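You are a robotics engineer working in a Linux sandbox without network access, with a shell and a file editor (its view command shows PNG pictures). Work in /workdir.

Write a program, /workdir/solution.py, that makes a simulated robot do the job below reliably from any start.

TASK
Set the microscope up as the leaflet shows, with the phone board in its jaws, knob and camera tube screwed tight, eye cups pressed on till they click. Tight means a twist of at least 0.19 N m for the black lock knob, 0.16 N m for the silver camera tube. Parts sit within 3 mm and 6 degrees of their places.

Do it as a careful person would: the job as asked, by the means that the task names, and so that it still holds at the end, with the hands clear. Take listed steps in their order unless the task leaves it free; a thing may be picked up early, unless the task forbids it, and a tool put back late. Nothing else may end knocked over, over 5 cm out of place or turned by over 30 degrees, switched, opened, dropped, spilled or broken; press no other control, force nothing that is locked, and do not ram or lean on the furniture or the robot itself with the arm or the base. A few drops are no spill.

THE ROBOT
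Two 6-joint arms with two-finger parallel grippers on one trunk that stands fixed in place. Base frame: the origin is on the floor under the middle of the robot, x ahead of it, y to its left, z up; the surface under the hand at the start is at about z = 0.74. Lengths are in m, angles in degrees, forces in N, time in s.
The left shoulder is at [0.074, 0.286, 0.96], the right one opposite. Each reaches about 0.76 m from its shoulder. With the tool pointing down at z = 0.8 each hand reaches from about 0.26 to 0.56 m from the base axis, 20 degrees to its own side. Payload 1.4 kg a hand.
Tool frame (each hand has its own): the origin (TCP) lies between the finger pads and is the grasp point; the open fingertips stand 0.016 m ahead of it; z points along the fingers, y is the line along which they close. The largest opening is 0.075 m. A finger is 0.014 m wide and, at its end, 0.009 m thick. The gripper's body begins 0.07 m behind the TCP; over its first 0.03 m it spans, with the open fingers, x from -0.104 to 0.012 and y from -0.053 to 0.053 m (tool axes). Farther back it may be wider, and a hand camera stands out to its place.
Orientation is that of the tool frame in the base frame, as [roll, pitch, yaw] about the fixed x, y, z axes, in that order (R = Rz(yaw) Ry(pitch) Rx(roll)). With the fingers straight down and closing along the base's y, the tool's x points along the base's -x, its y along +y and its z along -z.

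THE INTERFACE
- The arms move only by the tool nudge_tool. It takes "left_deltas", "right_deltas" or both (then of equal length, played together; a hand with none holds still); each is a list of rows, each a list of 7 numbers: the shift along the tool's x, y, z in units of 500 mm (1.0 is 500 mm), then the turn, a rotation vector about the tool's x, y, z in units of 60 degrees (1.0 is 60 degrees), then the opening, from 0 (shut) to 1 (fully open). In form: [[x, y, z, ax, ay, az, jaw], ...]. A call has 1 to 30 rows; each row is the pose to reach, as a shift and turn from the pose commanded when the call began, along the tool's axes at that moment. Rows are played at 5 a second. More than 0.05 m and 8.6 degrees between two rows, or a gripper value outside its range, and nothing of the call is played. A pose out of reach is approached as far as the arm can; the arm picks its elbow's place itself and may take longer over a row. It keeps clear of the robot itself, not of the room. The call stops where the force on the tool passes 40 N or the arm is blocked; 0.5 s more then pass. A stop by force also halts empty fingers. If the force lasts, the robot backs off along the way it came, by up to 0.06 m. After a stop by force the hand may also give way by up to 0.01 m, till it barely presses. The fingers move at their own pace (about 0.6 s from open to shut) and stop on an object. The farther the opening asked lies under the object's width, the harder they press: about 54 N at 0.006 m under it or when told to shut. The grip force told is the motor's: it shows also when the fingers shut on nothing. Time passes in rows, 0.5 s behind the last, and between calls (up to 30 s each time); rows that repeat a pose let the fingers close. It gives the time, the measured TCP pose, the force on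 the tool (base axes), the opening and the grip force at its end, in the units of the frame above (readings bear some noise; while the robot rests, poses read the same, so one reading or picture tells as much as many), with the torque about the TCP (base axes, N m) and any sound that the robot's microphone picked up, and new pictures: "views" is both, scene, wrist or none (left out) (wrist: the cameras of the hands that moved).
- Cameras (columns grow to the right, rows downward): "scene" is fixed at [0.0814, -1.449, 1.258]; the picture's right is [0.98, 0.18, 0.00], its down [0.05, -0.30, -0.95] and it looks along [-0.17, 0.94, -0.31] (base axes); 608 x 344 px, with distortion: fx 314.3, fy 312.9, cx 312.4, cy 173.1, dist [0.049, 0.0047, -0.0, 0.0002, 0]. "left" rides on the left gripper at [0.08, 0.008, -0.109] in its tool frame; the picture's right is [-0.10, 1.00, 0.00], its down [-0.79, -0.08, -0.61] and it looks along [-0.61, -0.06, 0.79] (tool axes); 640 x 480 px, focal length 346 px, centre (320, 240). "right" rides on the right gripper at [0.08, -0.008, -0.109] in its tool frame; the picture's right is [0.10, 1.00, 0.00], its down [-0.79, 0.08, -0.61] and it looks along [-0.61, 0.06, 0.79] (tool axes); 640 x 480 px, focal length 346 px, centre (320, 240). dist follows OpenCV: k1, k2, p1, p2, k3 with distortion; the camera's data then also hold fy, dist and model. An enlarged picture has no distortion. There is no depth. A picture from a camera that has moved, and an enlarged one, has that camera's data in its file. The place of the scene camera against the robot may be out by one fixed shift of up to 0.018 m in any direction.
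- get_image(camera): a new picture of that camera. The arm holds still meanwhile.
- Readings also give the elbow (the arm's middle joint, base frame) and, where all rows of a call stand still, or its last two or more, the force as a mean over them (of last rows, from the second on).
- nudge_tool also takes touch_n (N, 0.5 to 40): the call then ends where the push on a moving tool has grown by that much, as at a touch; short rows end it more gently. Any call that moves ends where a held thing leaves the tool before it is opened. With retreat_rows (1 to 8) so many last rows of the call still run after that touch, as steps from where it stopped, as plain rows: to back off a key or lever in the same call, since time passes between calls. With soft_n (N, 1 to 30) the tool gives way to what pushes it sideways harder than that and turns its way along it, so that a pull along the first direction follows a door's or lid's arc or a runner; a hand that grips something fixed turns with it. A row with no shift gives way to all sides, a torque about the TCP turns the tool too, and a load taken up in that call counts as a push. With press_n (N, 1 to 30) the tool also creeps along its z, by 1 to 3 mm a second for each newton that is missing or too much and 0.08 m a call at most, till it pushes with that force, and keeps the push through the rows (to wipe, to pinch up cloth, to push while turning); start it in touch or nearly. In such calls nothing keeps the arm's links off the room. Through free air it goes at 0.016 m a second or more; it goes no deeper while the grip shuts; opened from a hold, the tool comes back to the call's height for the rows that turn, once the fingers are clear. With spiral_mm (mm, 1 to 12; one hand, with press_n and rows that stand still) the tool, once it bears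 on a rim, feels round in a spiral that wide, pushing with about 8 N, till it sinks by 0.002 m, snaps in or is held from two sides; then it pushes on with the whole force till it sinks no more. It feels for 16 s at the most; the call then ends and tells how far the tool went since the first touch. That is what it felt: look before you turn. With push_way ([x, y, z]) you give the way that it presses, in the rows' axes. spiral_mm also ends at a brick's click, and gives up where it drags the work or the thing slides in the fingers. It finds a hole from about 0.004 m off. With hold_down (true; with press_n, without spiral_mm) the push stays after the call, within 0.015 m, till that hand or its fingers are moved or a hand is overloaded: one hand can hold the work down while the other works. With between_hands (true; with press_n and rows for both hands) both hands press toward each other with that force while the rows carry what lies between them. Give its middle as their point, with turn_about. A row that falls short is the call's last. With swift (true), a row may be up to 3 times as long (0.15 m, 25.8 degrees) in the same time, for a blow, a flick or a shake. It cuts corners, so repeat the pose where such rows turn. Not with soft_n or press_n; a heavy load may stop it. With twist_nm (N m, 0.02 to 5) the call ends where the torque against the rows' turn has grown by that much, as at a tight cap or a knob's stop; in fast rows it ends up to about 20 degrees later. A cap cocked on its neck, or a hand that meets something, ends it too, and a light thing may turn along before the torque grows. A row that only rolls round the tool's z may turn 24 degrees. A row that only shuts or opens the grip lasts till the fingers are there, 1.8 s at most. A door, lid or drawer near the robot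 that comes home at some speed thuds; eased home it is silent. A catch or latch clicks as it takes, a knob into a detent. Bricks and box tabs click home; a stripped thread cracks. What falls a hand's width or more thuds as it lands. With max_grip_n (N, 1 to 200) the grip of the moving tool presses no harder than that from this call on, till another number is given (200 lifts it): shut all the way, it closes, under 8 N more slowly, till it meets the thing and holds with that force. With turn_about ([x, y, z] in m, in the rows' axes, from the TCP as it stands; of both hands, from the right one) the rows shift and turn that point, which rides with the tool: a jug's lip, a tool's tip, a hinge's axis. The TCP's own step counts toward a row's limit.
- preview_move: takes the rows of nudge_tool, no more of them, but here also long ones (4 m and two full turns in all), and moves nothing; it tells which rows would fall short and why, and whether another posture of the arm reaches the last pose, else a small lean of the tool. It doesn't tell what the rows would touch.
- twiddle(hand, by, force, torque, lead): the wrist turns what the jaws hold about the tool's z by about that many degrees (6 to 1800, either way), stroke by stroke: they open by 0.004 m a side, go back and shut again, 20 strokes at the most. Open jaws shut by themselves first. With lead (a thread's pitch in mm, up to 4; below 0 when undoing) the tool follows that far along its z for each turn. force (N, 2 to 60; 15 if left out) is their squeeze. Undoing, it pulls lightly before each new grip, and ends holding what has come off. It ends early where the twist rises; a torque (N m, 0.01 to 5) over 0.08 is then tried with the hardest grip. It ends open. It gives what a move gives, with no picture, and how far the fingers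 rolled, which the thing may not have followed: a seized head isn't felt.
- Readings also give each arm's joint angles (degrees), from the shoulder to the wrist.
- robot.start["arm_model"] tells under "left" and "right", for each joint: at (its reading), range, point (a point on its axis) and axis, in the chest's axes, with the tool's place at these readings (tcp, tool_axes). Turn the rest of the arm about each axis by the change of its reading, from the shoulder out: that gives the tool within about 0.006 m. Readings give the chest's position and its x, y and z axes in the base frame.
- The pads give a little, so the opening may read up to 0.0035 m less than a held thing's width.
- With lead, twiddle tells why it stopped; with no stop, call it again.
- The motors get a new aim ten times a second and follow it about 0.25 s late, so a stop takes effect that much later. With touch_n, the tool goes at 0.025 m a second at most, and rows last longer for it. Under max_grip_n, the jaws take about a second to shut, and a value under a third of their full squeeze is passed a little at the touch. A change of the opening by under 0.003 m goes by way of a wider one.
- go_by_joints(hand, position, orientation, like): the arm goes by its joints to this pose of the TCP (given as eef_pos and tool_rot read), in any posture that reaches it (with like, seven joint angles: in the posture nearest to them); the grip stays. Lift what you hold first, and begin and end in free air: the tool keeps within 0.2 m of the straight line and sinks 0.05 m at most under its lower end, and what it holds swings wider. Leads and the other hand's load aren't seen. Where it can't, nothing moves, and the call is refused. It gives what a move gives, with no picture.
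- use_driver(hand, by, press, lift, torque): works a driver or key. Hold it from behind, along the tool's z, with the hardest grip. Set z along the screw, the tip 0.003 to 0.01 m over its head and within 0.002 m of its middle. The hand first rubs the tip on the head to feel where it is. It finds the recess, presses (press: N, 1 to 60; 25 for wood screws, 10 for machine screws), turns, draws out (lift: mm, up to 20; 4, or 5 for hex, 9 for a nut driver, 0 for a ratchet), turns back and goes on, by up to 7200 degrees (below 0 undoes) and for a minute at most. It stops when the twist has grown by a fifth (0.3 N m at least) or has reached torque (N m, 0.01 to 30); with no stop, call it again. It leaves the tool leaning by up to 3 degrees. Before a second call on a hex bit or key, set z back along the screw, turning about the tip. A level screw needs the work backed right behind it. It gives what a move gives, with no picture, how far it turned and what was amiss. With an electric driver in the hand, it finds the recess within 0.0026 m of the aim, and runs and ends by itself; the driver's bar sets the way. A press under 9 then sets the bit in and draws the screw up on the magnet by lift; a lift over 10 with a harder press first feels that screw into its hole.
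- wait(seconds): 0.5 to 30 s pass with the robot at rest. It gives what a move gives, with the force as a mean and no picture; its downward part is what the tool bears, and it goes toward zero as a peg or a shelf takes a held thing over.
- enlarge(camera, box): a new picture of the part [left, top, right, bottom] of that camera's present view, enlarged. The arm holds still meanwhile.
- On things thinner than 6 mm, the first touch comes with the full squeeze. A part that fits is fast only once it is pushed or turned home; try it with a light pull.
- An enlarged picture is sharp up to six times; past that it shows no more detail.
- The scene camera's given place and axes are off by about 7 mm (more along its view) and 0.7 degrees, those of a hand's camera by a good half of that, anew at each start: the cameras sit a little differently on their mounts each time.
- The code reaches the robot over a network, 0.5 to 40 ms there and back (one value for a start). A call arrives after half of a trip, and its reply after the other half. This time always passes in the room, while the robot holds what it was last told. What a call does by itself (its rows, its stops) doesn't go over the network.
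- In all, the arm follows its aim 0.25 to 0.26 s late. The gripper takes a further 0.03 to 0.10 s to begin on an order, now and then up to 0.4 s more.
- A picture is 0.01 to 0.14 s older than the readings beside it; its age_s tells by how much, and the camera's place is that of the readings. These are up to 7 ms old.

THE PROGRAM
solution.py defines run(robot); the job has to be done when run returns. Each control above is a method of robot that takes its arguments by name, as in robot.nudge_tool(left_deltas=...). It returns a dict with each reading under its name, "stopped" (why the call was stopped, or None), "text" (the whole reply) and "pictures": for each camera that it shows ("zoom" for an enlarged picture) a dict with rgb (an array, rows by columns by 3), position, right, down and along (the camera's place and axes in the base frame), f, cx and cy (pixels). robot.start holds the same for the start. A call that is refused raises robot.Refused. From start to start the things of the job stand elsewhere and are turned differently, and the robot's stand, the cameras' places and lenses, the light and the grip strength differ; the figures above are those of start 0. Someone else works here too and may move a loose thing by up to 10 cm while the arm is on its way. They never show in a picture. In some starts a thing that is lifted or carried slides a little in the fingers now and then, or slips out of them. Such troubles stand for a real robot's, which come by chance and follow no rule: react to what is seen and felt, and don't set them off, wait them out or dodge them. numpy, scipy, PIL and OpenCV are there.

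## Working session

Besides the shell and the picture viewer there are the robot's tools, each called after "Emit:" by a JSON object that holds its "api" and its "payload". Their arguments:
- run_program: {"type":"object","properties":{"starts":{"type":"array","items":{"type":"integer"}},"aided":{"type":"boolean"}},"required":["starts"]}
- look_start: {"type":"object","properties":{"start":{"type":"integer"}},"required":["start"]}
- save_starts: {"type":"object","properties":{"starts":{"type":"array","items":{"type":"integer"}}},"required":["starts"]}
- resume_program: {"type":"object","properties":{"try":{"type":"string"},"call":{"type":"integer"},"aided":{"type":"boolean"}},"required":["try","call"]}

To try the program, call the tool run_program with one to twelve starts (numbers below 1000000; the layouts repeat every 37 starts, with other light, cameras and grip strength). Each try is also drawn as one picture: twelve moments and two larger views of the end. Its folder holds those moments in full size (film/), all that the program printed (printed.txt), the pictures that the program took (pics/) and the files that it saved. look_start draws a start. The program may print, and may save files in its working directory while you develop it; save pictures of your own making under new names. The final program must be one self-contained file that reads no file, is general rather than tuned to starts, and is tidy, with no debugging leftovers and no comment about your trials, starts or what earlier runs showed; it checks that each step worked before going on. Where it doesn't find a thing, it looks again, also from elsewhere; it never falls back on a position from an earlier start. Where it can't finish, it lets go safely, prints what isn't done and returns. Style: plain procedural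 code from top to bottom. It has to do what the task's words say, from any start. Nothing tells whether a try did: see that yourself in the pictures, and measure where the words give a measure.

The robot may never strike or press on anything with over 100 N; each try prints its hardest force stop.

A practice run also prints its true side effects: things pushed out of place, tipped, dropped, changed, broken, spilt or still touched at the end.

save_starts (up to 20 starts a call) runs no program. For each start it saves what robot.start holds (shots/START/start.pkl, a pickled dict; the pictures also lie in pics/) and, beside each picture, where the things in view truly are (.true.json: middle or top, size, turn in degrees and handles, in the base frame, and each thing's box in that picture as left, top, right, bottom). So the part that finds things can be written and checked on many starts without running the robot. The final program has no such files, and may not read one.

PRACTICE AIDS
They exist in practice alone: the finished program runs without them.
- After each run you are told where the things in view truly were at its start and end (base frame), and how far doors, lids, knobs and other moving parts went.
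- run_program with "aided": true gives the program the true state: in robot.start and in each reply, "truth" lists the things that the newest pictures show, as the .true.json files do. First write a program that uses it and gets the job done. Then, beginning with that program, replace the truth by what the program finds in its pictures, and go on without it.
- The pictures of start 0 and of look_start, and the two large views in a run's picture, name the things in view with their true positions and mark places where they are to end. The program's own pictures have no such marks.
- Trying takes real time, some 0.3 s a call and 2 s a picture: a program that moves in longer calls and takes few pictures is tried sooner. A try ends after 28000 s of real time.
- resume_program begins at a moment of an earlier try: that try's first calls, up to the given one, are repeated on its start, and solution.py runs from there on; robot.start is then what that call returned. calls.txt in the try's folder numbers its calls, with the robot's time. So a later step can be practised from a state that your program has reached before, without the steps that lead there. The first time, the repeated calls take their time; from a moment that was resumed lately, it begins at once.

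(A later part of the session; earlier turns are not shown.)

View /workdir/tmp/a.png

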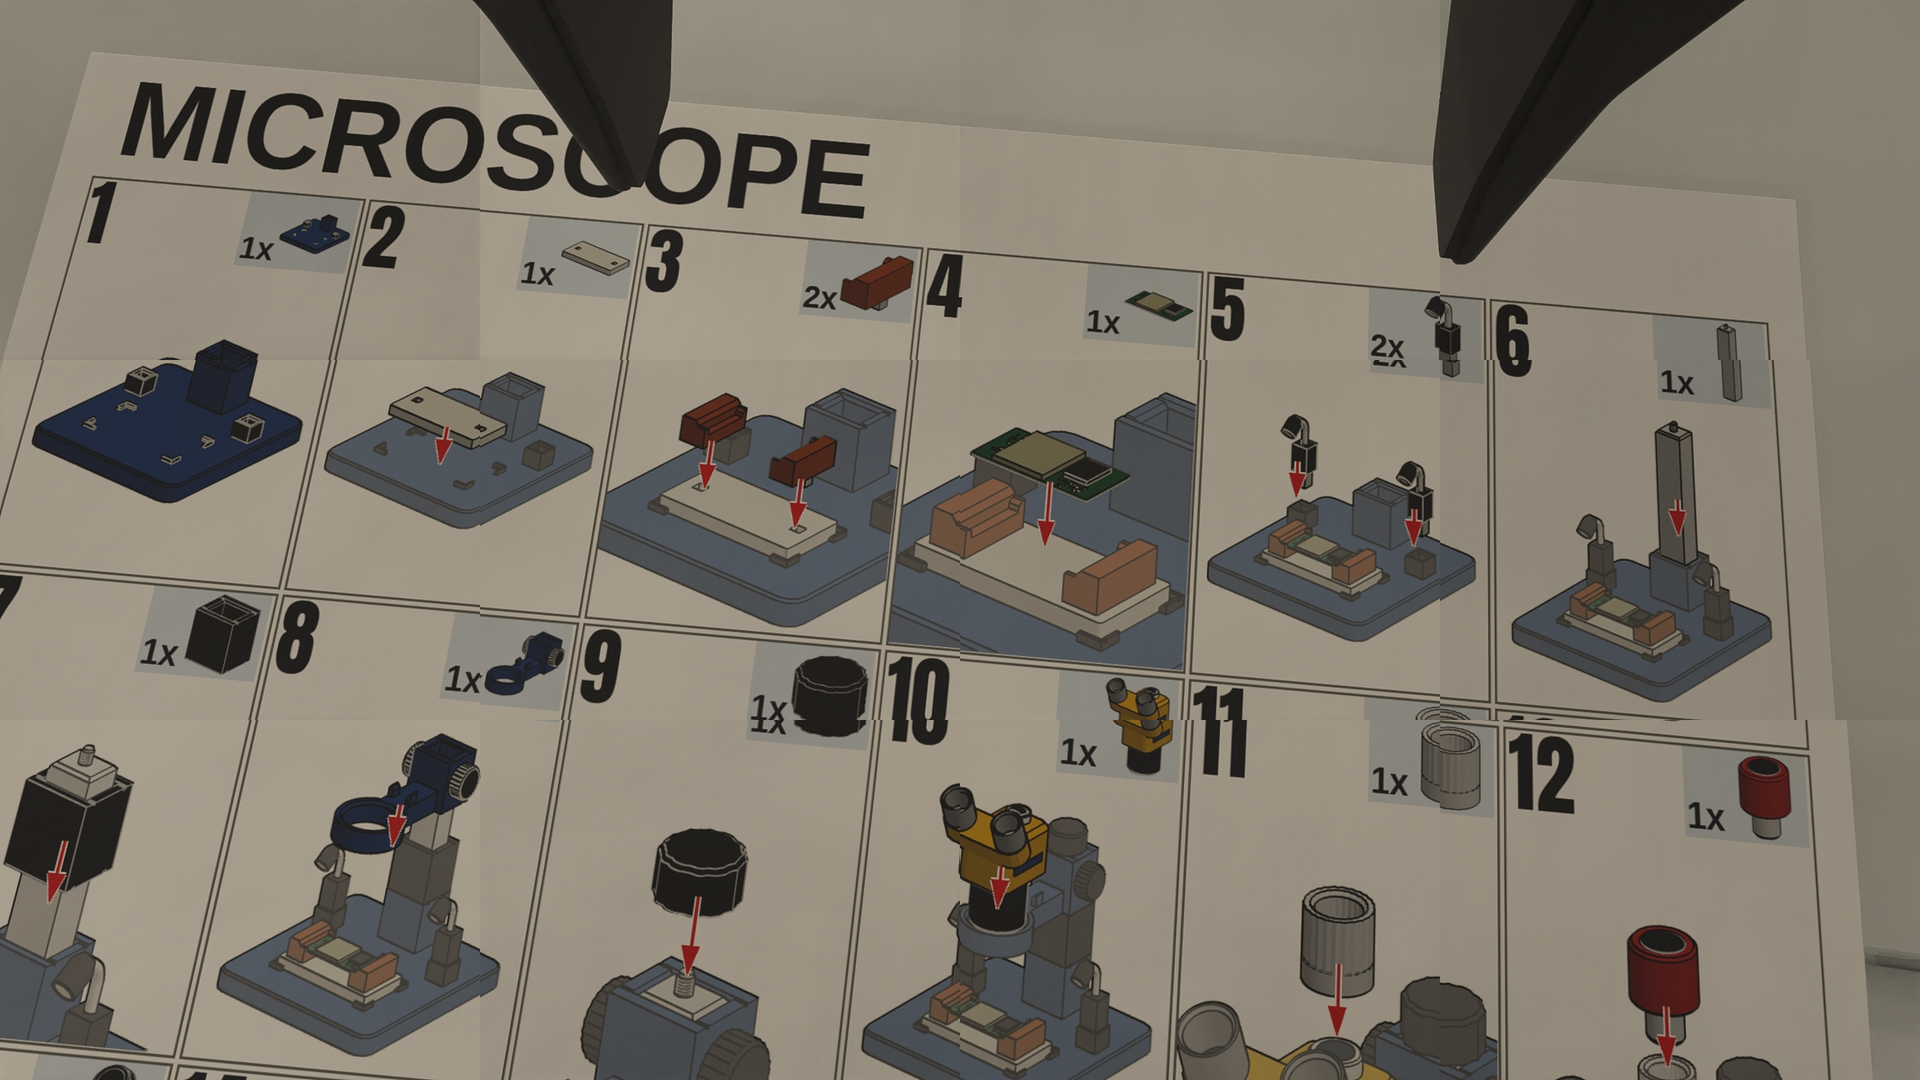

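```bash
cd /workdir && cat > solution.py <<'EOF'
import numpy as np, os, sys
from scipy.spatial.transform import Rotation as Rot
from PIL import Image

def run(robot):
    r = robot.go_by_joints(hand='right', position=[0.53,-0.235,1.02], orientation=[180,22,180])
    r = robot.get_image(camera='right')
    for j in range(2):
        for i in range(4):
            r = robot.enlarge(camera='right', box=[120+108*i,60+81*j,120+108*i+108,60+81*j+81])
EOF
```

```text
(no output)
```

Emit:
{"api": "run_program", "payload": {"starts": [0], "aided": true}}

```text
start 0: the program ran to its end; ended at 2 s after 10 calls; force stops 0; side effects: none; picture: runs/005_start0/film.png
truly, at the start (base frame, m): microscope base middle [0.422, -0.122, 0.773], turned -92.0 degrees; white stage plate middle [0.222, -0.313, 0.745], turned -73.0 degrees; spot lamp middle [0.511, 0.251, 0.749], turned -88.0 degrees; brown board jaw middle [0.248, -0.186, 0.753], turned 45.0 degrees; spot lamp middle [0.33, 0.323, 0.749], turned 129.0 degrees; green phone board middle [0.334, -0.42, 0.754], turned -118.0 degrees; square column middle [0.181, 0.217, 0.817], turned -151.0 degrees; black spacer sleeve middle [0.46, -0.279, 0.764], turned -47.0 degrees; blue focus arm middle [0.487, -0.45, 0.765], turned -154.0 degrees; binocular body middle [0.359, -0.29, 0.802], turned -90.0 degrees; eyepiece middle [0.498, 0.338, 0.766], turned -73.0 degrees; eyepiece middle [0.283, -0.017, 0.766], turned -175.0 degrees; red eyepiece camera middle [0.527, 0.024, 0.768], turned 121.0 degrees; black lock knob middle [0.225, -0.098, 0.749], turned 159.0 degrees; rubber eye cup middle [0.608, 0.078, 0.747], turned 1.0 degrees; rubber eye cup middle [0.556, 0.092, 0.747], turned 7.0 degrees
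truly, at the end (base frame, m): microscope base middle [0.422, -0.122, 0.773], turned -92.0 degrees; white stage plate middle [0.222, -0.313, 0.745], turned -73.0 degrees; brown board jaw middle [0.28, 0.381, 0.753], turned -1.0 degrees; spot lamp middle [0.511, 0.251, 0.749], turned -88.0 degrees; brown board jaw middle [0.248, -0.186, 0.753], turned 45.0 degrees; spot lamp middle [0.33, 0.323, 0.749], turned 129.0 degrees; green phone board middle [0.334, -0.42, 0.754], turned -118.0 degrees; square column middle [0.181, 0.217, 0.817], turned -151.0 degrees; black spacer sleeve middle [0.46, -0.279, 0.764], turned -47.0 degrees; blue focus arm middle [0.487, -0.45, 0.765], turned -154.0 degrees; binocular body middle [0.359, -0.29, 0.802], turned -90.0 degrees; eyepiece middle [0.498, 0.338, 0.766], turned -73.0 degrees; eyepiece middle [0.283, -0.017, 0.766], turned -175.0 degrees; red eyepiece camera middle [0.527, 0.024, 0.768], turned 121.0 degrees; black lock knob middle [0.225, -0.098, 0.749], turned 159.0 degrees; rubber eye cup middle [0.608, 0.078, 0.747], turned 1.0 degrees
```

```bash
cd /workdir && python3 -c "
from PIL import Image
import glob
f=sorted(glob.glob('runs/005_start0/pics/*zoom.png'))
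im=Image.new('RGB',(640*4,480*2))
for i,x in enumerate(f): im.paste(Image.open(x).resize((640,480)),(640*(i%4),480*(i//4)))
im=im.rotate(180).point(lambda v:min(255,int(255*(v/200)**0.8)))
im.save('tmp/leaf2.png')
im.resize((1920,720),Image.LANCZOS).save('tmp/a.png')
"
```

```text
(no output)
```

View /workdir/tmp/a.png

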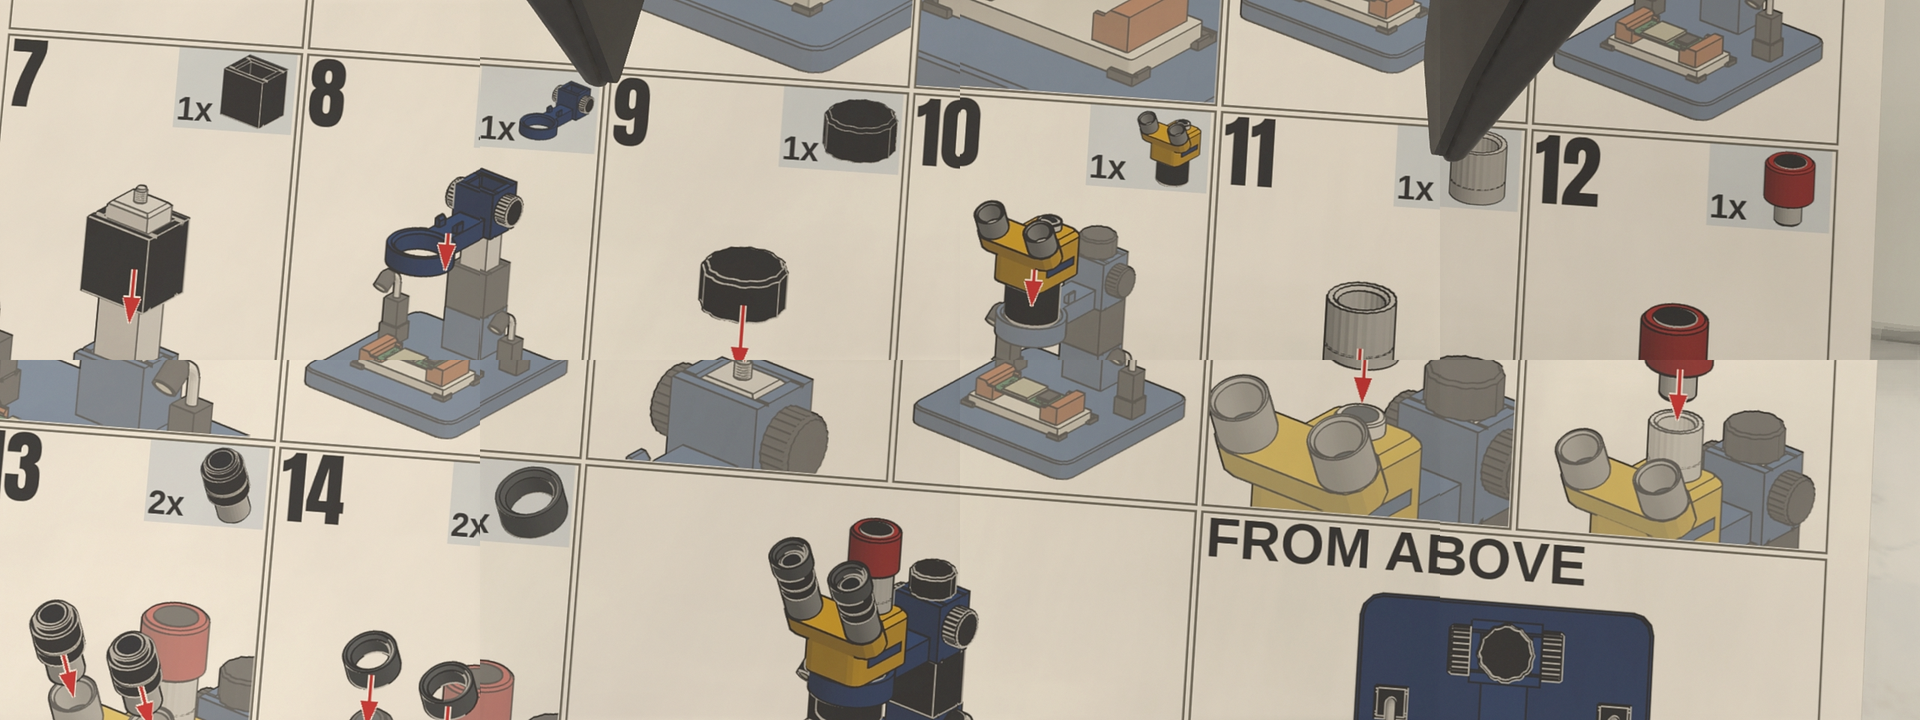

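```bash
cd /workdir && mkdir -p dev && cat > dev/kin0.py <<'EOF'
import pickle, json, numpy as np
from scipy.spatial.transform import Rotation as Rot
np.set_printoptions(precision=4,suppress=True,linewidth=160)
def zero(m):
    q0=np.array([0,0,0,90,0,90,0.])
    P=np.array(m['point']);A=np.array(m['axis']);tcp=np.array(m['tcp']);R=np.array(m['tool_axes']).T
    for j in range(7):
        if j==2: continue
        r=Rot.from_rotvec(A[j]/np.linalg.norm(A[j])*np.radians(q0[j]-m['at'][j])).as_matrix()
        P[j+1:]=(P[j+1:]-P[j])@r.T+P[j];A[j+1:]=A[j+1:]@r.T;tcp=r@(tcp-P[j])+P[j];R=r@R
    return P,A,tcp,R
for h in ['left','right']:
    Z=[zero(pickle.load(open(f'shots/{s}/start.pkl','rb'))['arm_model'][h]) for s in range(20)]
    print(h)
    for k in range(4):
        a=np.array([z[k] for z in Z]); print(a.mean(0).tolist() if 0 else np.round(a.mean(0),5).tolist(), 'sd',a.std(0).max().round(5))
from collections import defaultdict
D=defaultdict(list)
for s in range(20):
    d=pickle.load(open(f'shots/{s}/start.pkl','rb'))
    th={}
    for c in ['scene','left','right']:
        for t in json.load(open(f'shots/{s}/pics/000_{c}.true.json'))['things']:
            th[(t['name'],tuple(t['centre']))]=t
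    for t in th.values(): D[t['name']].append(t['centre']+[t['yaw'],t['tilt']]+t['size'])
    if s<6: print([ (d['pictures'][c]['f'],d['pictures'][c]['cx'],d['pictures'][c].get('dist')) for c in ['left','right']])
for k,v in D.items():
    v=np.array(v); print(k,len(v),'min',v.min(0)[:5],'max',v.max(0)[:5],'size sd',v[:,5:].std(0).max().round(4))
print(np.array(D['microscope base'])[:,[0,1,3]].tolist())
print([x[:5] for x in D['spot lamp'] if x[4]!=90])
EOF
python3 dev/kin0.py
```

```text
left
[[0.06, 0.3, -0.0409], [0.08001, 0.29998, -0.0], [0.08001, 0.29998, -0.0], [0.08, 0.29997, 0.264], [0.325, 0.29997, 0.324], [0.399, 0.3, 0.3635], [0.43429, 0.29999, 0.324]] sd 6e-05
[[0.0, 0.0, -1.0], [1e-05, 1.0, 0.0], [0.0, 0.0, 0.0], [1e-05, 1.0, 0.0], [1e-05, 1.0, -0.0], [3e-05, 1e-05, 1.0], [-1.0, 2e-05, 3e-05]] sd 9e-05
[0.56531, 0.29998, 0.27999] sd 7e-05
[[-3e-05, 1e-05, 1.0], [1e-05, 1.00001, -2e-05], [-1.0, -0.0, -3e-05]] sd 8e-05
right
[[0.06, -0.3, -0.0409], [0.08, -0.29998, -0.0], [0.08, -0.29998, -0.0], [0.08001, -0.29997, 0.264], [0.32501, -0.29996, 0.324], [0.39902, -0.30001, 0.36349], [0.43431, -0.29999, 0.324]] sd 5e-05
[[0.0, 0.0, 1.0], [-1e-05, 1.00002, 0.0], [0.0, 0.0, 0.0], [-1e-05, 1.00002, -0.0], [-1e-05, 1.00002, -0.0], [-1e-05, 2e-05, -1.00001], [0.99999, 1e-05, -1e-05]] sd 9e-05
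[0.56531, -0.29999, 0.27999] sd 7e-05
[[-2e-05, -2e-05, 0.99999], [0.0, 1.00001, 1e-05], [-1.00001, 1e-05, -1e-05]] sd 9e-05
[(346.0, 320.0, None), (346.0, 320.0, None)]
[(346.0, 320.0, None), (346.0, 320.0, None)]
[(346.0, 320.0, None), (346.0, 320.0, None)]
[(346.0, 320.0, None), (346.0, 320.0, None)]
[(346.0, 320.0, None), (346.0, 320.0, None)]
[(346.0, 320.0, None), (346.0, 320.0, None)]
microscope base 20 min [   0.271   -0.187    0.773 -179.       0.   ] max [  0.521  -0.013   0.773 178.      0.   ] size sd 0.0
white stage plate 20 min [   0.215   -0.428    0.745 -120.       0.   ] max [ 0.397 -0.196  0.745 94.     0.   ] size sd 0.0
spot lamp 37 min [   0.209   -0.198    0.749 -153.      52.   ] max [  0.703   0.477   0.759 178.     90.   ] size sd 0.0
brown board jaw 35 min [   0.223   -0.186    0.75  -175.       0.   ] max [  0.611   0.469   0.765 176.    180.   ] size sd 0.0
green phone board 20 min [   0.228   -0.552    0.754 -121.       0.   ] max [  0.412  -0.312   0.754 -64.      0.   ] size sd 0.0
square column 20 min [   0.18    -0.022    0.817 -170.       0.   ] max [  0.674   0.428   0.822 155.      0.   ] size sd 0.0
black spacer sleeve 19 min [   0.447   -0.503    0.764 -141.       0.   ] max [  0.639  -0.013   0.764 175.      0.   ] size sd 0.0
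blue focus arm 20 min [   0.36    -0.566    0.765 -154.       0.   ] max [ 0.68  -0.363  0.765 86.     0.   ] size sd 0.0
binocular body 20 min [   0.359   -0.402    0.802 -168.       0.   ] max [  0.582  -0.102   0.802 114.      0.   ] size sd 0.0
eyepiece 40 min [   0.233   -0.306    0.766 -175.       0.   ] max [  0.694   0.428   0.771 176.      0.   ] size sd 0.0
red eyepiece camera 19 min [   0.222   -0.112    0.768 -167.       0.   ] max [  0.663   0.399   0.773 165.      0.   ] size sd 0.0
black lock knob 20 min [  0.221  -0.582   0.749 -99.      0.   ] max [  0.636  -0.098   0.749 159.      0.   ] size sd 0.0
rubber eye cup 23 min [   0.281    0.078    0.747 -170.       0.   ] max [  0.67    0.502   0.747 149.      0.   ] size sd 0.0
silver camera tube 7 min [   0.29     0.125    0.757 -134.       0.   ] max [  0.655   0.407   0.757 149.      0.   ] size sd 0.0
[[0.422, -0.122, -92.0], [0.484, -0.18, -89.0], [0.329, -0.06, -89.0], [0.403, -0.05, -90.0], [0.334, -0.116, 91.0], [0.409, -0.129, 178.0], [0.271, -0.123, -93.0], [0.454, -0.15, -90.0], [0.352, -0.013, -93.0], [0.4, -0.174, -96.0], [0.346, -0.11, -87.0], [0.293, -0.092, -90.0], [0.521, -0.024, 11.0], [0.277, -0.158, -94.0], [0.415, -0.187, -121.0], [0.285, -0.097, -92.0], [0.398, -0.129, 82.0], [0.411, -0.057, -89.0], [0.378, -0.101, -93.0], [0.373, -0.164, -179.0]]
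[[0.581, 0.09, 0.759, -88.0, 52], [0.433, 0.277, 0.749, 110.0, 68], [0.209, -0.028, 0.749, -85.0, 68], [0.534, 0.229, 0.749, 177.0, 68]]
```

```bash
cd /workdir && cat > dev/lay.py <<'EOF'
import pickle, json, numpy as np, cv2
def things(s):
    th={}
    for c in ['scene','left','right']:
        for t in json.load(open(f'/workdir/shots/{s}/pics/000_{c}.true.json'))['things']:
            th[(t['name'],tuple(t['centre']))]=t
    return list(th.values())
if __name__=='__main__':
    ims=[]
    ab={'microscope base':'BASE','white stage plate':'pl','spot lamp':'L','brown board jaw':'j','green phone board':'b','square column':'C','black spacer sleeve':'s','blue focus arm':'A','binocular body':'B','eyepiece':'e','red eyepiece camera':'r','black lock knob':'k','rubber eye cup':'c','silver camera tube':'t'}
    for s in range(20):
        im=np.full((215,380,3),255,np.uint8)
        P=lambda x,y:(int(190-y*300),int(230-x*300))
        for sy in (.3,-.3): cv2.circle(im,P(.06,sy),int(.5*300),(220,220,220),1)
        for t in things(s):
            if t['tilt'] not in (0,90) or (t['tilt']==90 and t['name']!='spot lamp') or abs(t['foot_top_z'][0]-.74)>.001 and t['name']!='green phone board': print(s,t['name'],t['centre'],t['tilt'],t['foot_top_z'])
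            sx,sy=t['size'][:2]
            if t['name']=='spot lamp': sx,sy=.03,.03
            a=np.radians(t['yaw']);R=np.array([[np.cos(a),-np.sin(a)],[np.sin(a),np.cos(a)]])
            c=np.array(t['centre'][:2])
            pts=np.array([P(*(c+R@[i*sx/2,j*sy/2])) for i,j in((1,1),(1,-1),(-1,-1),(-1,1))])
            cv2.polylines(im,[pts],True,(200,100,0),1)
            if t['name'] in('microscope base','blue focus arm','binocular body'): cv2.line(im,P(*c),P(*(c+R@[0,sy/2])),(0,0,255),1)
            cv2.putText(im,ab[t['name']],(P(*c)[0]-4,P(*c)[1]+4),0,.4,(0,0,0),1)
        cv2.putText(im,str(s),(2,15),0,.6,(0,0,255),1);cv2.rectangle(im,(0,0),(379,214),(0,0,0),1)
        ims.append(im)
    cv2.imwrite('tmp/a.png',np.vstack([np.hstack(ims[i:i+4]) for i in range(0,20,4)]))
EOF
python3 dev/lay.py
```

```text
1 spot lamp [0.581, 0.09, 0.759] 52 [0.716, 0.802]
3 brown board jaw [0.552, 0.072, 0.75] 90 [0.74, 0.76]
5 brown board jaw [0.561, 0.122, 0.75] 90 [0.74, 0.76]
5 eyepiece [0.42, 0.2, 0.771] 0 [0.745, 0.797]
7 brown board jaw [0.364, 0.261, 0.753] 180 [0.74, 0.767]
7 spot lamp [0.433, 0.277, 0.749] 68 [0.713, 0.784]
10 brown board jaw [0.465, 0.358, 0.75] 41 [0.733, 0.767]
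10 brown board jaw [0.265, 0.026, 0.75] 90 [0.74, 0.76]
12 brown board jaw [0.409, 0.391, 0.759] 0 [0.746, 0.773]
12 red eyepiece camera [0.414, 0.229, 0.773] 0 [0.745, 0.801]
13 brown board jaw [0.309, 0.251, 0.755] 28 [0.732, 0.778]
13 spot lamp [0.209, -0.028, 0.749] 68 [0.713, 0.784]
14 brown board jaw [0.223, 0.089, 0.75] 90 [0.74, 0.76]
14 spot lamp [0.534, 0.229, 0.749] 68 [0.713, 0.784]
14 brown board jaw [0.228, -0.005, 0.75] 90 [0.74, 0.76]
14 square column [0.455, 0.07, 0.822] 0 [0.745, 0.898]
14 red eyepiece camera [0.37, 0.07, 0.773] 0 [0.745, 0.801]
16 brown board jaw [0.311, 0.199, 0.765] 0 [0.752, 0.779]
19 brown board jaw [0.498, 0.184, 0.758] 35 [0.733, 0.783]
```

View /workdir/tmp/a.png

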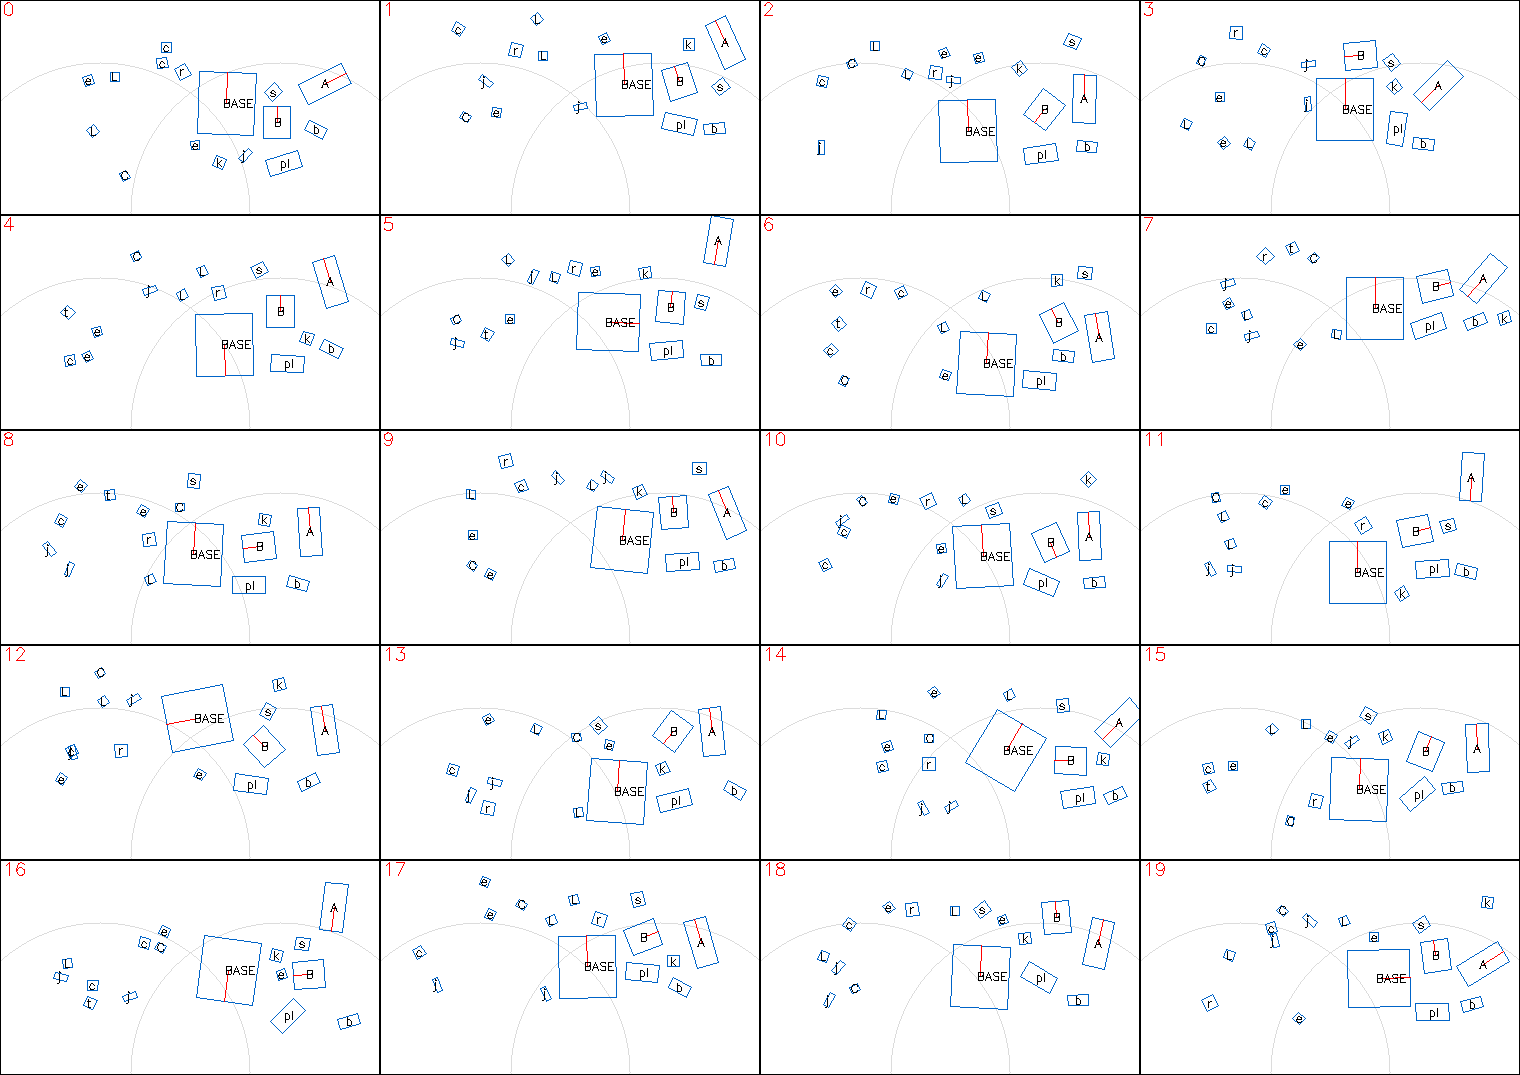

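```bash
cd /workdir && cat > dev/k.py <<'EOF'
import numpy as np, pickle, cv2
from scipy.spatial.transform import Rotation as Rot
np.set_printoptions(precision=4,suppress=True,linewidth=160)
rad=np.radians
def T(R=None,p=(0,0,0)):
    M=np.eye(4)
    if R is not None: M[:3,:3]=R
    M[:3,3]=p
    return M
def inv(M):
    return T(M[:3,:3].T,-M[:3,:3].T@M[:3,3])
def rv(v): return cv2.Rodrigues(np.asarray(v,float))[0]
def logr(R): return Rot.from_matrix(R).as_rotvec()
def rx(a): return rv([rad(a),0,0])
def ry(a): return rv([0,rad(a),0])
def rz(a): return rv([0,0,rad(a)])
def unit(v): v=np.asarray(v,float); return v/np.linalg.norm(v)
SG={'left':1,'right':-1}
LO=np.array([-148,-88,2,-88,2,-118.]);HI=np.array([173,118,175,88,178,118.])
def chain(h,q):
    s=SG[h]
    M=T(rz(-s*q[0]),(.06,.3*s,.96)); F=[M]
    M=M@T(ry(q[1]),(.02,0,0)); F.append(M)
    M=M@T(ry(q[2]-90),(0,0,.264)); F.append(M)
    M=M@T(ry(q[3]),(.245,0,.06)); F.append(M)
    M=M@T(rz(s*(q[4]-90)),(.074,0,0)); F.append(M)
    M=M@T(rx(-s*q[5])); F.append(M)
    F.append(M@T(ry(90),(.1663,0,-.044)))
    return F
def fk(h,q): return chain(h,q)[-1]
def ik(h,M):
    s=SG[h]
    W=M[:3,3]+M[:3,:3]@[-.044,0,-.1663]-[.06,.3*s,.96]
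    a=np.degrees(np.arctan2(W[1],W[0])); R=rz(-a)@M[:3,:3]; z=R[:,2]
    yaw=np.degrees(np.arcsin(np.clip(z[1],-1,1))); p=np.arctan2(-z[2],z[0])
    if p<-np.pi/2: p+=2*np.pi
    R2=(ry(np.degrees(p))@rz(yaw)).T@R
    roll=np.degrees(np.arctan2(R2[2,1],R2[1,1]))
    r=np.hypot(W[0],W[1])-.02-.074*np.cos(p); v=W[2]+.074*np.sin(p)
    d=np.hypot(r,v); L1,L2=.264,np.hypot(.245,.06)
    if d>=L1+L2 or d<.02: return None
    q2=np.degrees(np.arctan2(r,v)-np.arccos((L1*L1+d*d-L2*L2)/(2*L1*d)))
    q3=180-np.degrees(np.arccos((L1*L1+L2*L2-d*d)/(2*L1*L2)))+np.degrees(np.arctan2(.06,.245))
    q=np.array([-s*a,q2,q3,np.degrees(p)-q2-q3+90,90+s*yaw,-s*roll])
    return q if (q>=LO).all() and (q<=HI).all() else None
def Q(r,h): return np.delete(np.array(r[h+'_joint angles'],float),2)
def tool(r,h): return T(Rot.from_euler('xyz',r[h+'_tool_rot'],degrees=True).as_matrix(),r[h+'_eef_pos'])
def campose(p): 
    R=np.array([p['right'],p['down'],p['along']]).T; u,_,v=np.linalg.svd(R); return T(u@v,p['position'])
def go(robot,h,M):
    q=ik(h,M)
    return robot.go_by_joints(hand=h,position=M[:3,3].tolist(),orientation=Rot.from_matrix(M[:3,:3]).as_euler('xyz',degrees=True).tolist(),like=np.insert(q,2,0).tolist())
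def viewpose(X,target,dist,az,tilt,roll=0,px=(320,110)):
    """tool pose: ray through px hits target; ray is tilted by tilt from straight down toward azimuth az"""
    d=unit(X[:3,:3]@[(px[0]-320)/346,(px[1]-240)/346,1])
    y=unit(np.array([0,1,0])-d*d[1]); A=np.array([np.cross(y,d),y,d]).T
    B=rz(az)@ry(180-tilt)@rz(roll)
    R=B@A.T
    return T(R,np.array(target)-B[:,2]*dist-R@X[:3,3])
if __name__=='__main__':
    for s in range(6):
        d=pickle.load(open(f'shots/{s}/start.pkl','rb'))
        for h in SG:
            E=inv(fk(h,Q(d,h)))@tool(d,h)
            X=inv(tool(d,h))@campose(d['pictures'][h])
            print(h,E[:3,3]*1e3,np.degrees(logr(E[:3,:3])),np.abs(ik(h,tool(d,h))-Q(d,h)).max().round(2),X[:3,3],np.degrees(logr(X[:3,:3])))
EOF
python3 dev/k.py
cat > solution.py <<'EOF'
import sys; sys.path.insert(0,'/workdir/dev')
from k import *
def run(robot):
    st=robot.start; log=[]
    X={h:inv(tool(st,h))@campose(st['pictures'][h]) for h in SG}
    b=np.array(st['truth'][0]['centre']); b[2]=.76
    rng=np.random.default_rng(1)
    park={'left':T(ry(150),(.25,.5,1.1)),'right':T(ry(150),(.25,-.5,1.1))}
    go(robot,'left',park['left'])
    for h in ['right','left']:
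        n=0
        while n<22:
            M=viewpose(X[h],b,rng.uniform(.26,.42),rng.uniform(-180,180),rng.uniform(0,50),rng.uniform(-180,180),(320,120))
            q=ik(h,M)
            if q is None or M[2,3]<.95 or abs(q[4]-90)>50 or q[1]<-50: continue
            try: r=go(robot,h,M)
            except robot.Refused as e: print('ref',e); continue
            r=robot.get_image(camera=h); n+=1
            log.append((h,M,r))
        go(robot,h,park[h])
    pickle.dump(log,open('log.pkl','wb'))
EOF
```

```text
left [-0.2216 -0.2241  0.1099] [-0.0198  0.0769  0.0022] 0.15 [ 0.0803  0.0072 -0.1086] [-28.511  -31.4159  91.7011]
right [-0.233  -0.037  -0.1519] [ 0.028  -0.033  -0.0006] 0.04 [ 0.0804 -0.0075 -0.1082] [-30.6255 -27.6847  81.0826]
left [ 0.3307  0.0611 -0.1803] [0.0105 0.0288 0.0005] 0.06 [ 0.0801  0.0072 -0.1087] [-28.4834 -31.2858  91.7515]
right [ 0.0638  0.0239 -0.1577] [-0.0372 -0.0088  0.0053] 0.05 [ 0.0798 -0.0074 -0.1084] [-30.5568 -27.7033  81.0926]
left [ 0.1254  0.0142 -0.0665] [-0.0114  0.0057 -0.1029] 0.08 [ 0.0798  0.0086 -0.1089] [-28.4278 -31.3153  91.8071]
right [ 0.0131 -0.2211 -0.1033] [0.0251 0.0434 0.0019] 0.07 [ 0.0804 -0.0081 -0.1082] [-30.5823 -27.6959  81.0965]
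left [-0.1641 -0.068   0.0422] [-0.0541 -0.0363 -0.0002] 0.06 [ 0.081   0.0077 -0.1088] [-28.3699 -31.362   91.8528]
right [-0.1141 -0.0471  0.1968] [ 0.0003 -0.0247 -0.0969] 0.09 [ 0.0797 -0.0079 -0.1082] [-30.5023 -27.7053  81.1999]
left [ 0.2158 -0.0261  0.3598] [-0.0608  0.0667 -0.0029] 0.06 [ 0.0801  0.0084 -0.109 ] [-28.4717 -31.2787  91.7497]
right [ 0.5017 -0.0017  0.0523] [-0.022   0.0287  0.0008] 0.09 [ 0.0801 -0.0079 -0.1088] [-30.6038 -27.6343  81.066 ]
left [ 0.0129  0.4555 -0.2123] [-0.0314 -0.0403 -0.0071] 0.07 [ 0.0805  0.0082 -0.1087] [-28.435  -31.3149  91.8476]
right [ 0.0284 -0.0462  0.0725] [ 0.056  -0.0598  0.0001] 0.07 [ 0.08   -0.0084 -0.1084] [-30.5814 -27.6679  81.181 ]
```

Emit:
{"api": "run_program", "payload": {"starts": [2,6], "aided": true}}

```text
start 2: the program ran to its end; ended at 70 s after 91 calls; force stops 0; side effects: none; picture: runs/006_start2/film.png
truly, at the start (base frame, m): microscope base middle [0.329, -0.06, 0.773], turned -89.0 degrees; white stage plate middle [0.253, -0.302, 0.745], turned -82.0 degrees; brown board jaw middle [0.275, 0.428, 0.753], turned -88.0 degrees; spot lamp middle [0.517, 0.141, 0.749], turned 64.0 degrees; brown board jaw middle [0.5, -0.012, 0.753], turned 176.0 degrees; spot lamp middle [0.613, 0.25, 0.749], turned -90.0 degrees; green phone board middle [0.278, -0.457, 0.754], turned -95.0 degrees; square column middle [0.554, 0.327, 0.817], turned -69.0 degrees; black spacer sleeve middle [0.628, -0.408, 0.764], turned 68.0 degrees; blue focus arm middle [0.437, -0.448, 0.765], turned -91.0 degrees; binocular body middle [0.401, -0.315, 0.802], turned 53.0 degrees; eyepiece middle [0.59, 0.019, 0.766], turned 22.0 degrees; eyepiece middle [0.574, -0.096, 0.766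], turned 102.0 degrees; red eyepiece camera middle [0.524, 0.048, 0.768], turned -7.0 degrees; black lock knob middle [0.539, -0.233, 0.749], turned 39.0 degrees; rubber eye cup middle [0.495, 0.425, 0.747], turned -98.0 degrees
truly, at the end (base frame, m): microscope base middle [0.329, -0.06, 0.773], turned -89.0 degrees; white stage plate middle [0.253, -0.302, 0.745], turned -82.0 degrees; brown board jaw middle [0.275, 0.428, 0.753], turned -88.0 degrees; spot lamp middle [0.517, 0.141, 0.749], turned 64.0 degrees; brown board jaw middle [0.5, -0.012, 0.753], turned 176.0 degrees; spot lamp middle [0.613, 0.25, 0.749], turned -90.0 degrees; green phone board middle [0.278, -0.457, 0.754], turned -95.0 degrees; square column middle [0.554, 0.327, 0.817], turned -69.0 degrees; black spacer sleeve middle [0.628, -0.408, 0.764], turned 68.0 degrees; blue focus arm middle [0.437, -0.448, 0.765], turned -91.0 degrees; binocular body middle [0.401, -0.315, 0.802], turned 53.0 degrees; eyepiece middle [0.59, 0.019, 0.766], turned 22.0 degrees; eyepiece middle [0.574, -0.096, 0.766], turned 102.0 degrees; red eyepiece camera middle [0.524, 0.048, 0.768], turned -7.0 degrees; black lock knob middle [0.539, -0.233, 0.749], turned 39.0 degrees; silver camera tube middle [0.3, 0.336, 0.757], turned -110.0 degrees

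start 6: the program ran to its end; ended at 71 s after 93 calls; force stops 0; side effects: none; picture: runs/006_start6/film.png
truly, at the start (base frame, m): microscope base middle [0.271, -0.123, 0.773], turned -93.0 degrees; white stage plate middle [0.215, -0.298, 0.745], turned -94.0 degrees; spot lamp middle [0.391, 0.021, 0.749], turned -66.0 degrees; spot lamp middle [0.495, -0.114, 0.749], turned 64.0 degrees; green phone board middle [0.296, -0.378, 0.754], turned -96.0 degrees; square column middle [0.214, 0.353, 0.817], turned -25.0 degrees; black spacer sleeve middle [0.572, -0.45, 0.764], turned 86.0 degrees; blue focus arm middle [0.36, -0.499, 0.765], turned -81.0 degrees; binocular body middle [0.407, -0.362, 0.802], turned -63.0 degrees; eyepiece middle [0.233, 0.015, 0.766], turned -110.0 degrees; eyepiece middle [0.513, 0.381, 0.766], turned -47.0 degrees; red eyepiece camera middle [0.517, 0.272, 0.768], turned 66.0 degrees; black lock knob middle [0.549, -0.357, 0.749], turned -89.0 degrees; rubber eye cup middle [0.508, 0.163, 0.747], turned -153.0 degrees; rubber eye cup middle [0.315, 0.397, 0.747], turned 133.0 degrees; silver camera tube middle [0.404, 0.37, 0.757], turned 132.0 degrees
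truly, at the end (base frame, m): microscope base middle [0.271, -0.123, 0.773], turned -93.0 degrees; white stage plate middle [0.215, -0.298, 0.745], turned -94.0 degrees; spot lamp middle [0.391, 0.021, 0.749], turned -66.0 degrees; brown board jaw middle [0.251, 0.297, 0.753], turned 99.0 degrees; spot lamp middle [0.495, -0.114, 0.749], turned 64.0 degrees; green phone board middle [0.296, -0.378, 0.754], turned -96.0 degrees; square column middle [0.214, 0.353, 0.817], turned -25.0 degrees; black spacer sleeve middle [0.572, -0.45, 0.764], turned 86.0 degrees; blue focus arm middle [0.36, -0.499, 0.765], turned -81.0 degrees; binocular body middle [0.407, -0.362, 0.802], turned -63.0 degrees; eyepiece middle [0.233, 0.015, 0.766], turned -110.0 degrees; eyepiece middle [0.513, 0.381, 0.766], turned -47.0 degrees; red eyepiece camera middle [0.517, 0.272, 0.768], turned 66.0 degrees; black lock knob middle [0.549, -0.357, 0.749], turned -89.0 degrees; rubber eye cup middle [0.508, 0.163, 0.747], turned -153.0 degrees; rubber eye cup middle [0.315, 0.397, 0.747], turned 133.0 degrees
ref it found no way there; nothing moved
ref it found no way there; nothing moved
```

```bash
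cd /workdir; ls runs; ls -la --time-style=full-iso runs/*start[26]/log.pkl runs/*start[26]/solution.py
```

```text
002_start1
003_start0
004_start0
005_start0
006_start2
006_start6
-rw-r--r-- 1 agent agent 40679965 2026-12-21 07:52:06.691361427 +0000 runs/006_start2/log.pkl
-rw-r--r-- 1 agent agent      897 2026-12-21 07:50:16.528714403 +0000 runs/006_start2/solution.py
-rw-r--r-- 1 agent agent 40679945 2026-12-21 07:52:09.935361539 +0000 runs/006_start6/log.pkl
-rw-r--r-- 1 agent agent      897 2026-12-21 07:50:18.133027045 +0000 runs/006_start6/solution.py
```

```bash
cd /workdir && python3 -c "
import sys; sys.path.insert(0,'dev')
from k import *
L=pickle.load(open('runs/006_start2/log.pkl','rb'))
print(L[0][2]['truth'][:2], len(L[0][2]['truth']))
for h,M,r in L[::4]:
    E=inv(M)@tool(r,h); print(h,(tool(r,h)-M)[:3,3]*1e3,Q(r,h)-ik(h,M),r[h+'_force'])
ims=[L[i][2]['pictures'][L[i][0]]['rgb'][::-1,::-1,::-1] for i in (0,1,2,23,24,25)]
cv2.imwrite('tmp/a.png',np.vstack([np.hstack(ims[:3]),np.hstack(ims[3:])]))
"
```

```text
[{'name': 'microscope base', 'centre': [0.329, -0.06, 0.773], 'size': [0.19, 0.207, 0.066], 'yaw': -89.0, 'tilt': 0, 'foot_top_z': [0.74, 0.806]}, {'name': 'white stage plate', 'centre': [0.253, -0.302, 0.745], 'size': [0.11, 0.056, 0.01], 'yaw': -82.0, 'tilt': 0, 'foot_top_z': [0.74, 0.75]}] 16Traceback (most recent call last):
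  File "<string>", line 7, in <module>
    E=inv(M)@tool(r,h); print(h,(tool(r,h)-M)[:3,3]*1e3,Q(r,h)-ik(h,M),r[h+'_force'])
             ~~~~^^^^^
  File "/workdir/dev/k.py", line 47, in tool
    def tool(r,h): return T(Rot.from_euler('xyz',r[h+'_tool_rot'],degrees=True).as_matrix(),r[h+'_eef_pos'])
                                                 ~^^^^^^^^^^^^^^^
KeyError: 'right_tool_rot'
```

View /workdir/tmp/a.png

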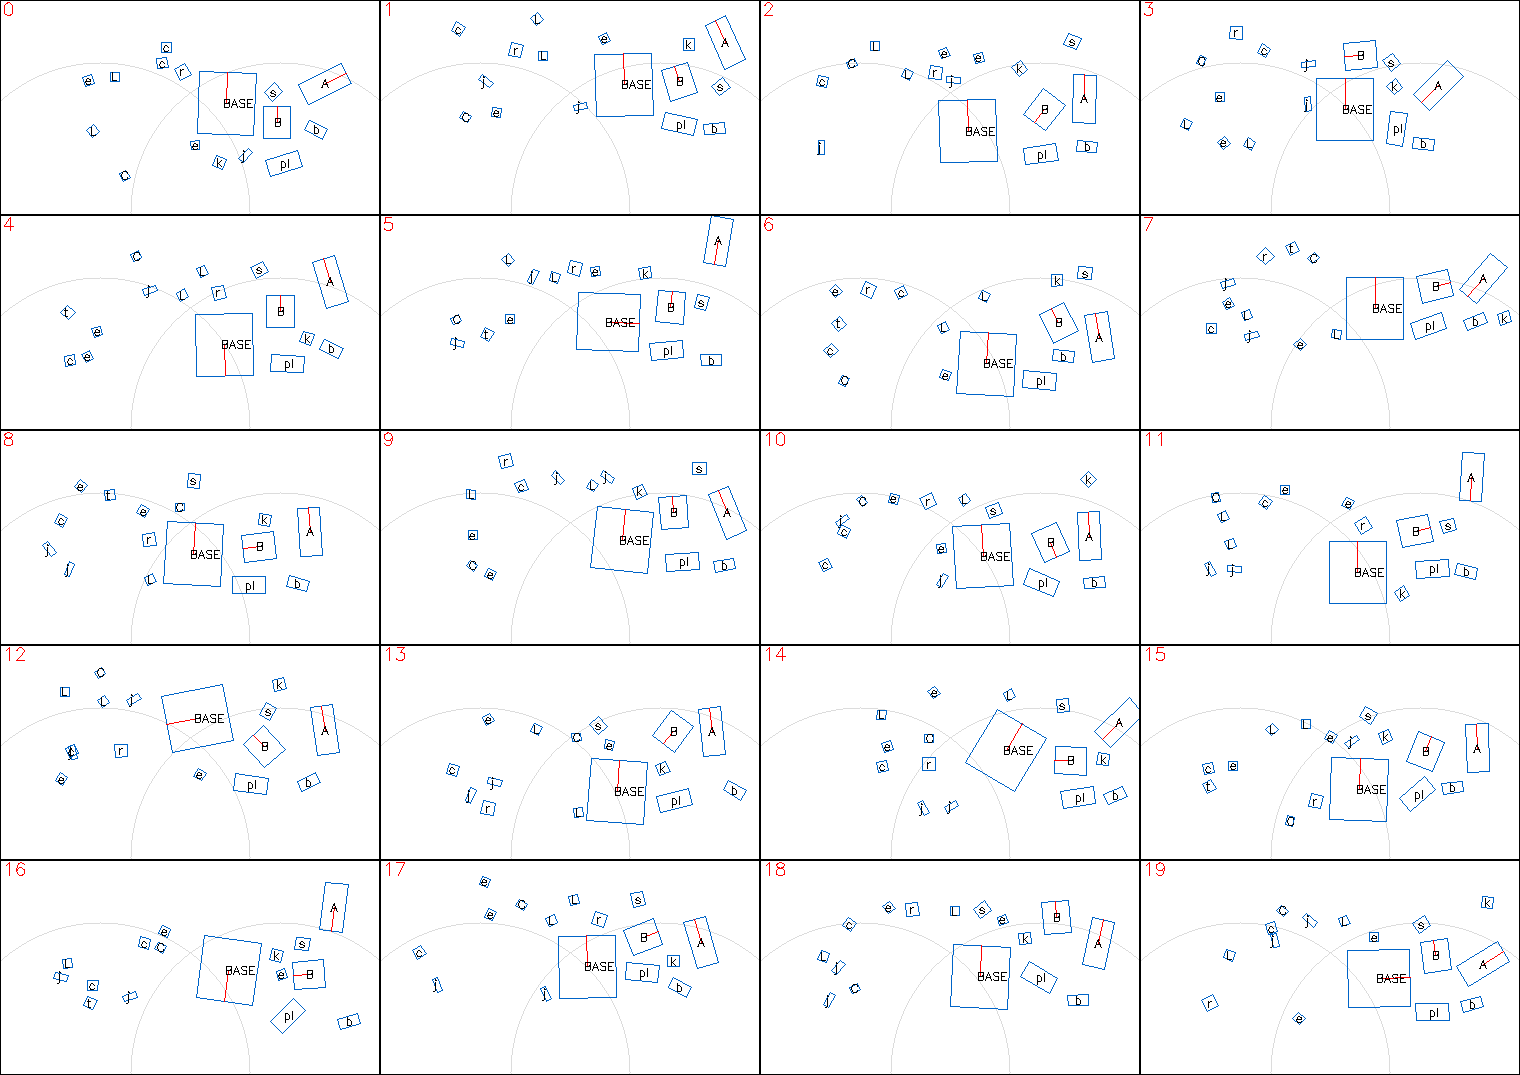

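```bash
cd /workdir && python3 -c "
import sys; sys.path.insert(0,'dev')
from k import *
L=pickle.load(open('runs/006_start2/log.pkl','rb'))
st=pickle.load(open('shots/2/start.pkl','rb'))
X={h:inv(tool(st,h))@campose(st['pictures'][h]) for h in SG}
print(L[0][2].keys())
for h,M,r in L[::4]:
    t=campose(r['pictures'][h])@inv(X[h]); print(h,(t-M)[:3,3]*1e3,ik(h,t)-ik(h,M))
ims=[L[i][2]['pictures'][L[i][0]]['rgb'][::-1,::-1,::-1] for i in (0,1,23,24)]
cv2.imwrite('tmp/a.png',np.vstack([np.hstack(ims[:2]),np.hstack(ims[2:])]))
"
```

```text
dict_keys(['stopped', 'text', 'taken', 'truth', 'pictures'])
right [-3.335  -0.7038  2.2213] [-0.0952 -1.1811  1.2493 -1.5125 -0.9455 -5.3511]
right [ 1.3669 -7.5906 -3.0108] [ 0.0357  1.2449 -0.9541  1.2838  1.3642 -5.2664]
right [-3.8789 -2.1175 -4.6274] [ 0.2277  1.3044 -0.9312  1.3076  1.0833 -4.6141]
right [-4.7789 -0.8526  1.5382] [ 0.3269 -1.1409  1.1407 -1.1091 -0.769  -4.4461]
right [-3.4405 -4.7798  5.2731] [-0.1144 -0.906  -0.6269  0.7236 -1.5162  5.1871]
right [-1.8189 -7.1735 -2.7829] [ 0.0825 -0.9559  0.9137 -0.9691  2.0805 -4.2446]
left [ 5.4363  4.2703 -1.6014] [ 0.0506  0.8123 -0.2774  1.2371  1.5784 -5.1494]
left [  0.0427  10.2899 -16.1474] [ 0.0569  1.1361  1.3708 -0.8759  2.5452  5.0842]
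left [-1.5462  2.571   5.2013] [-0.4557 -1.3766  1.3773 -1.1848 -0.781  -4.3904]
left [-9.6602  2.0392 -6.1781] [ 0.344  -1.1416  2.3072 -1.8134 -2.9726  4.4891]
left [-1.9263  4.5292 -8.4444] [-0.2424  0.754  -0.4663  1.516  -2.1288  4.1815]
```

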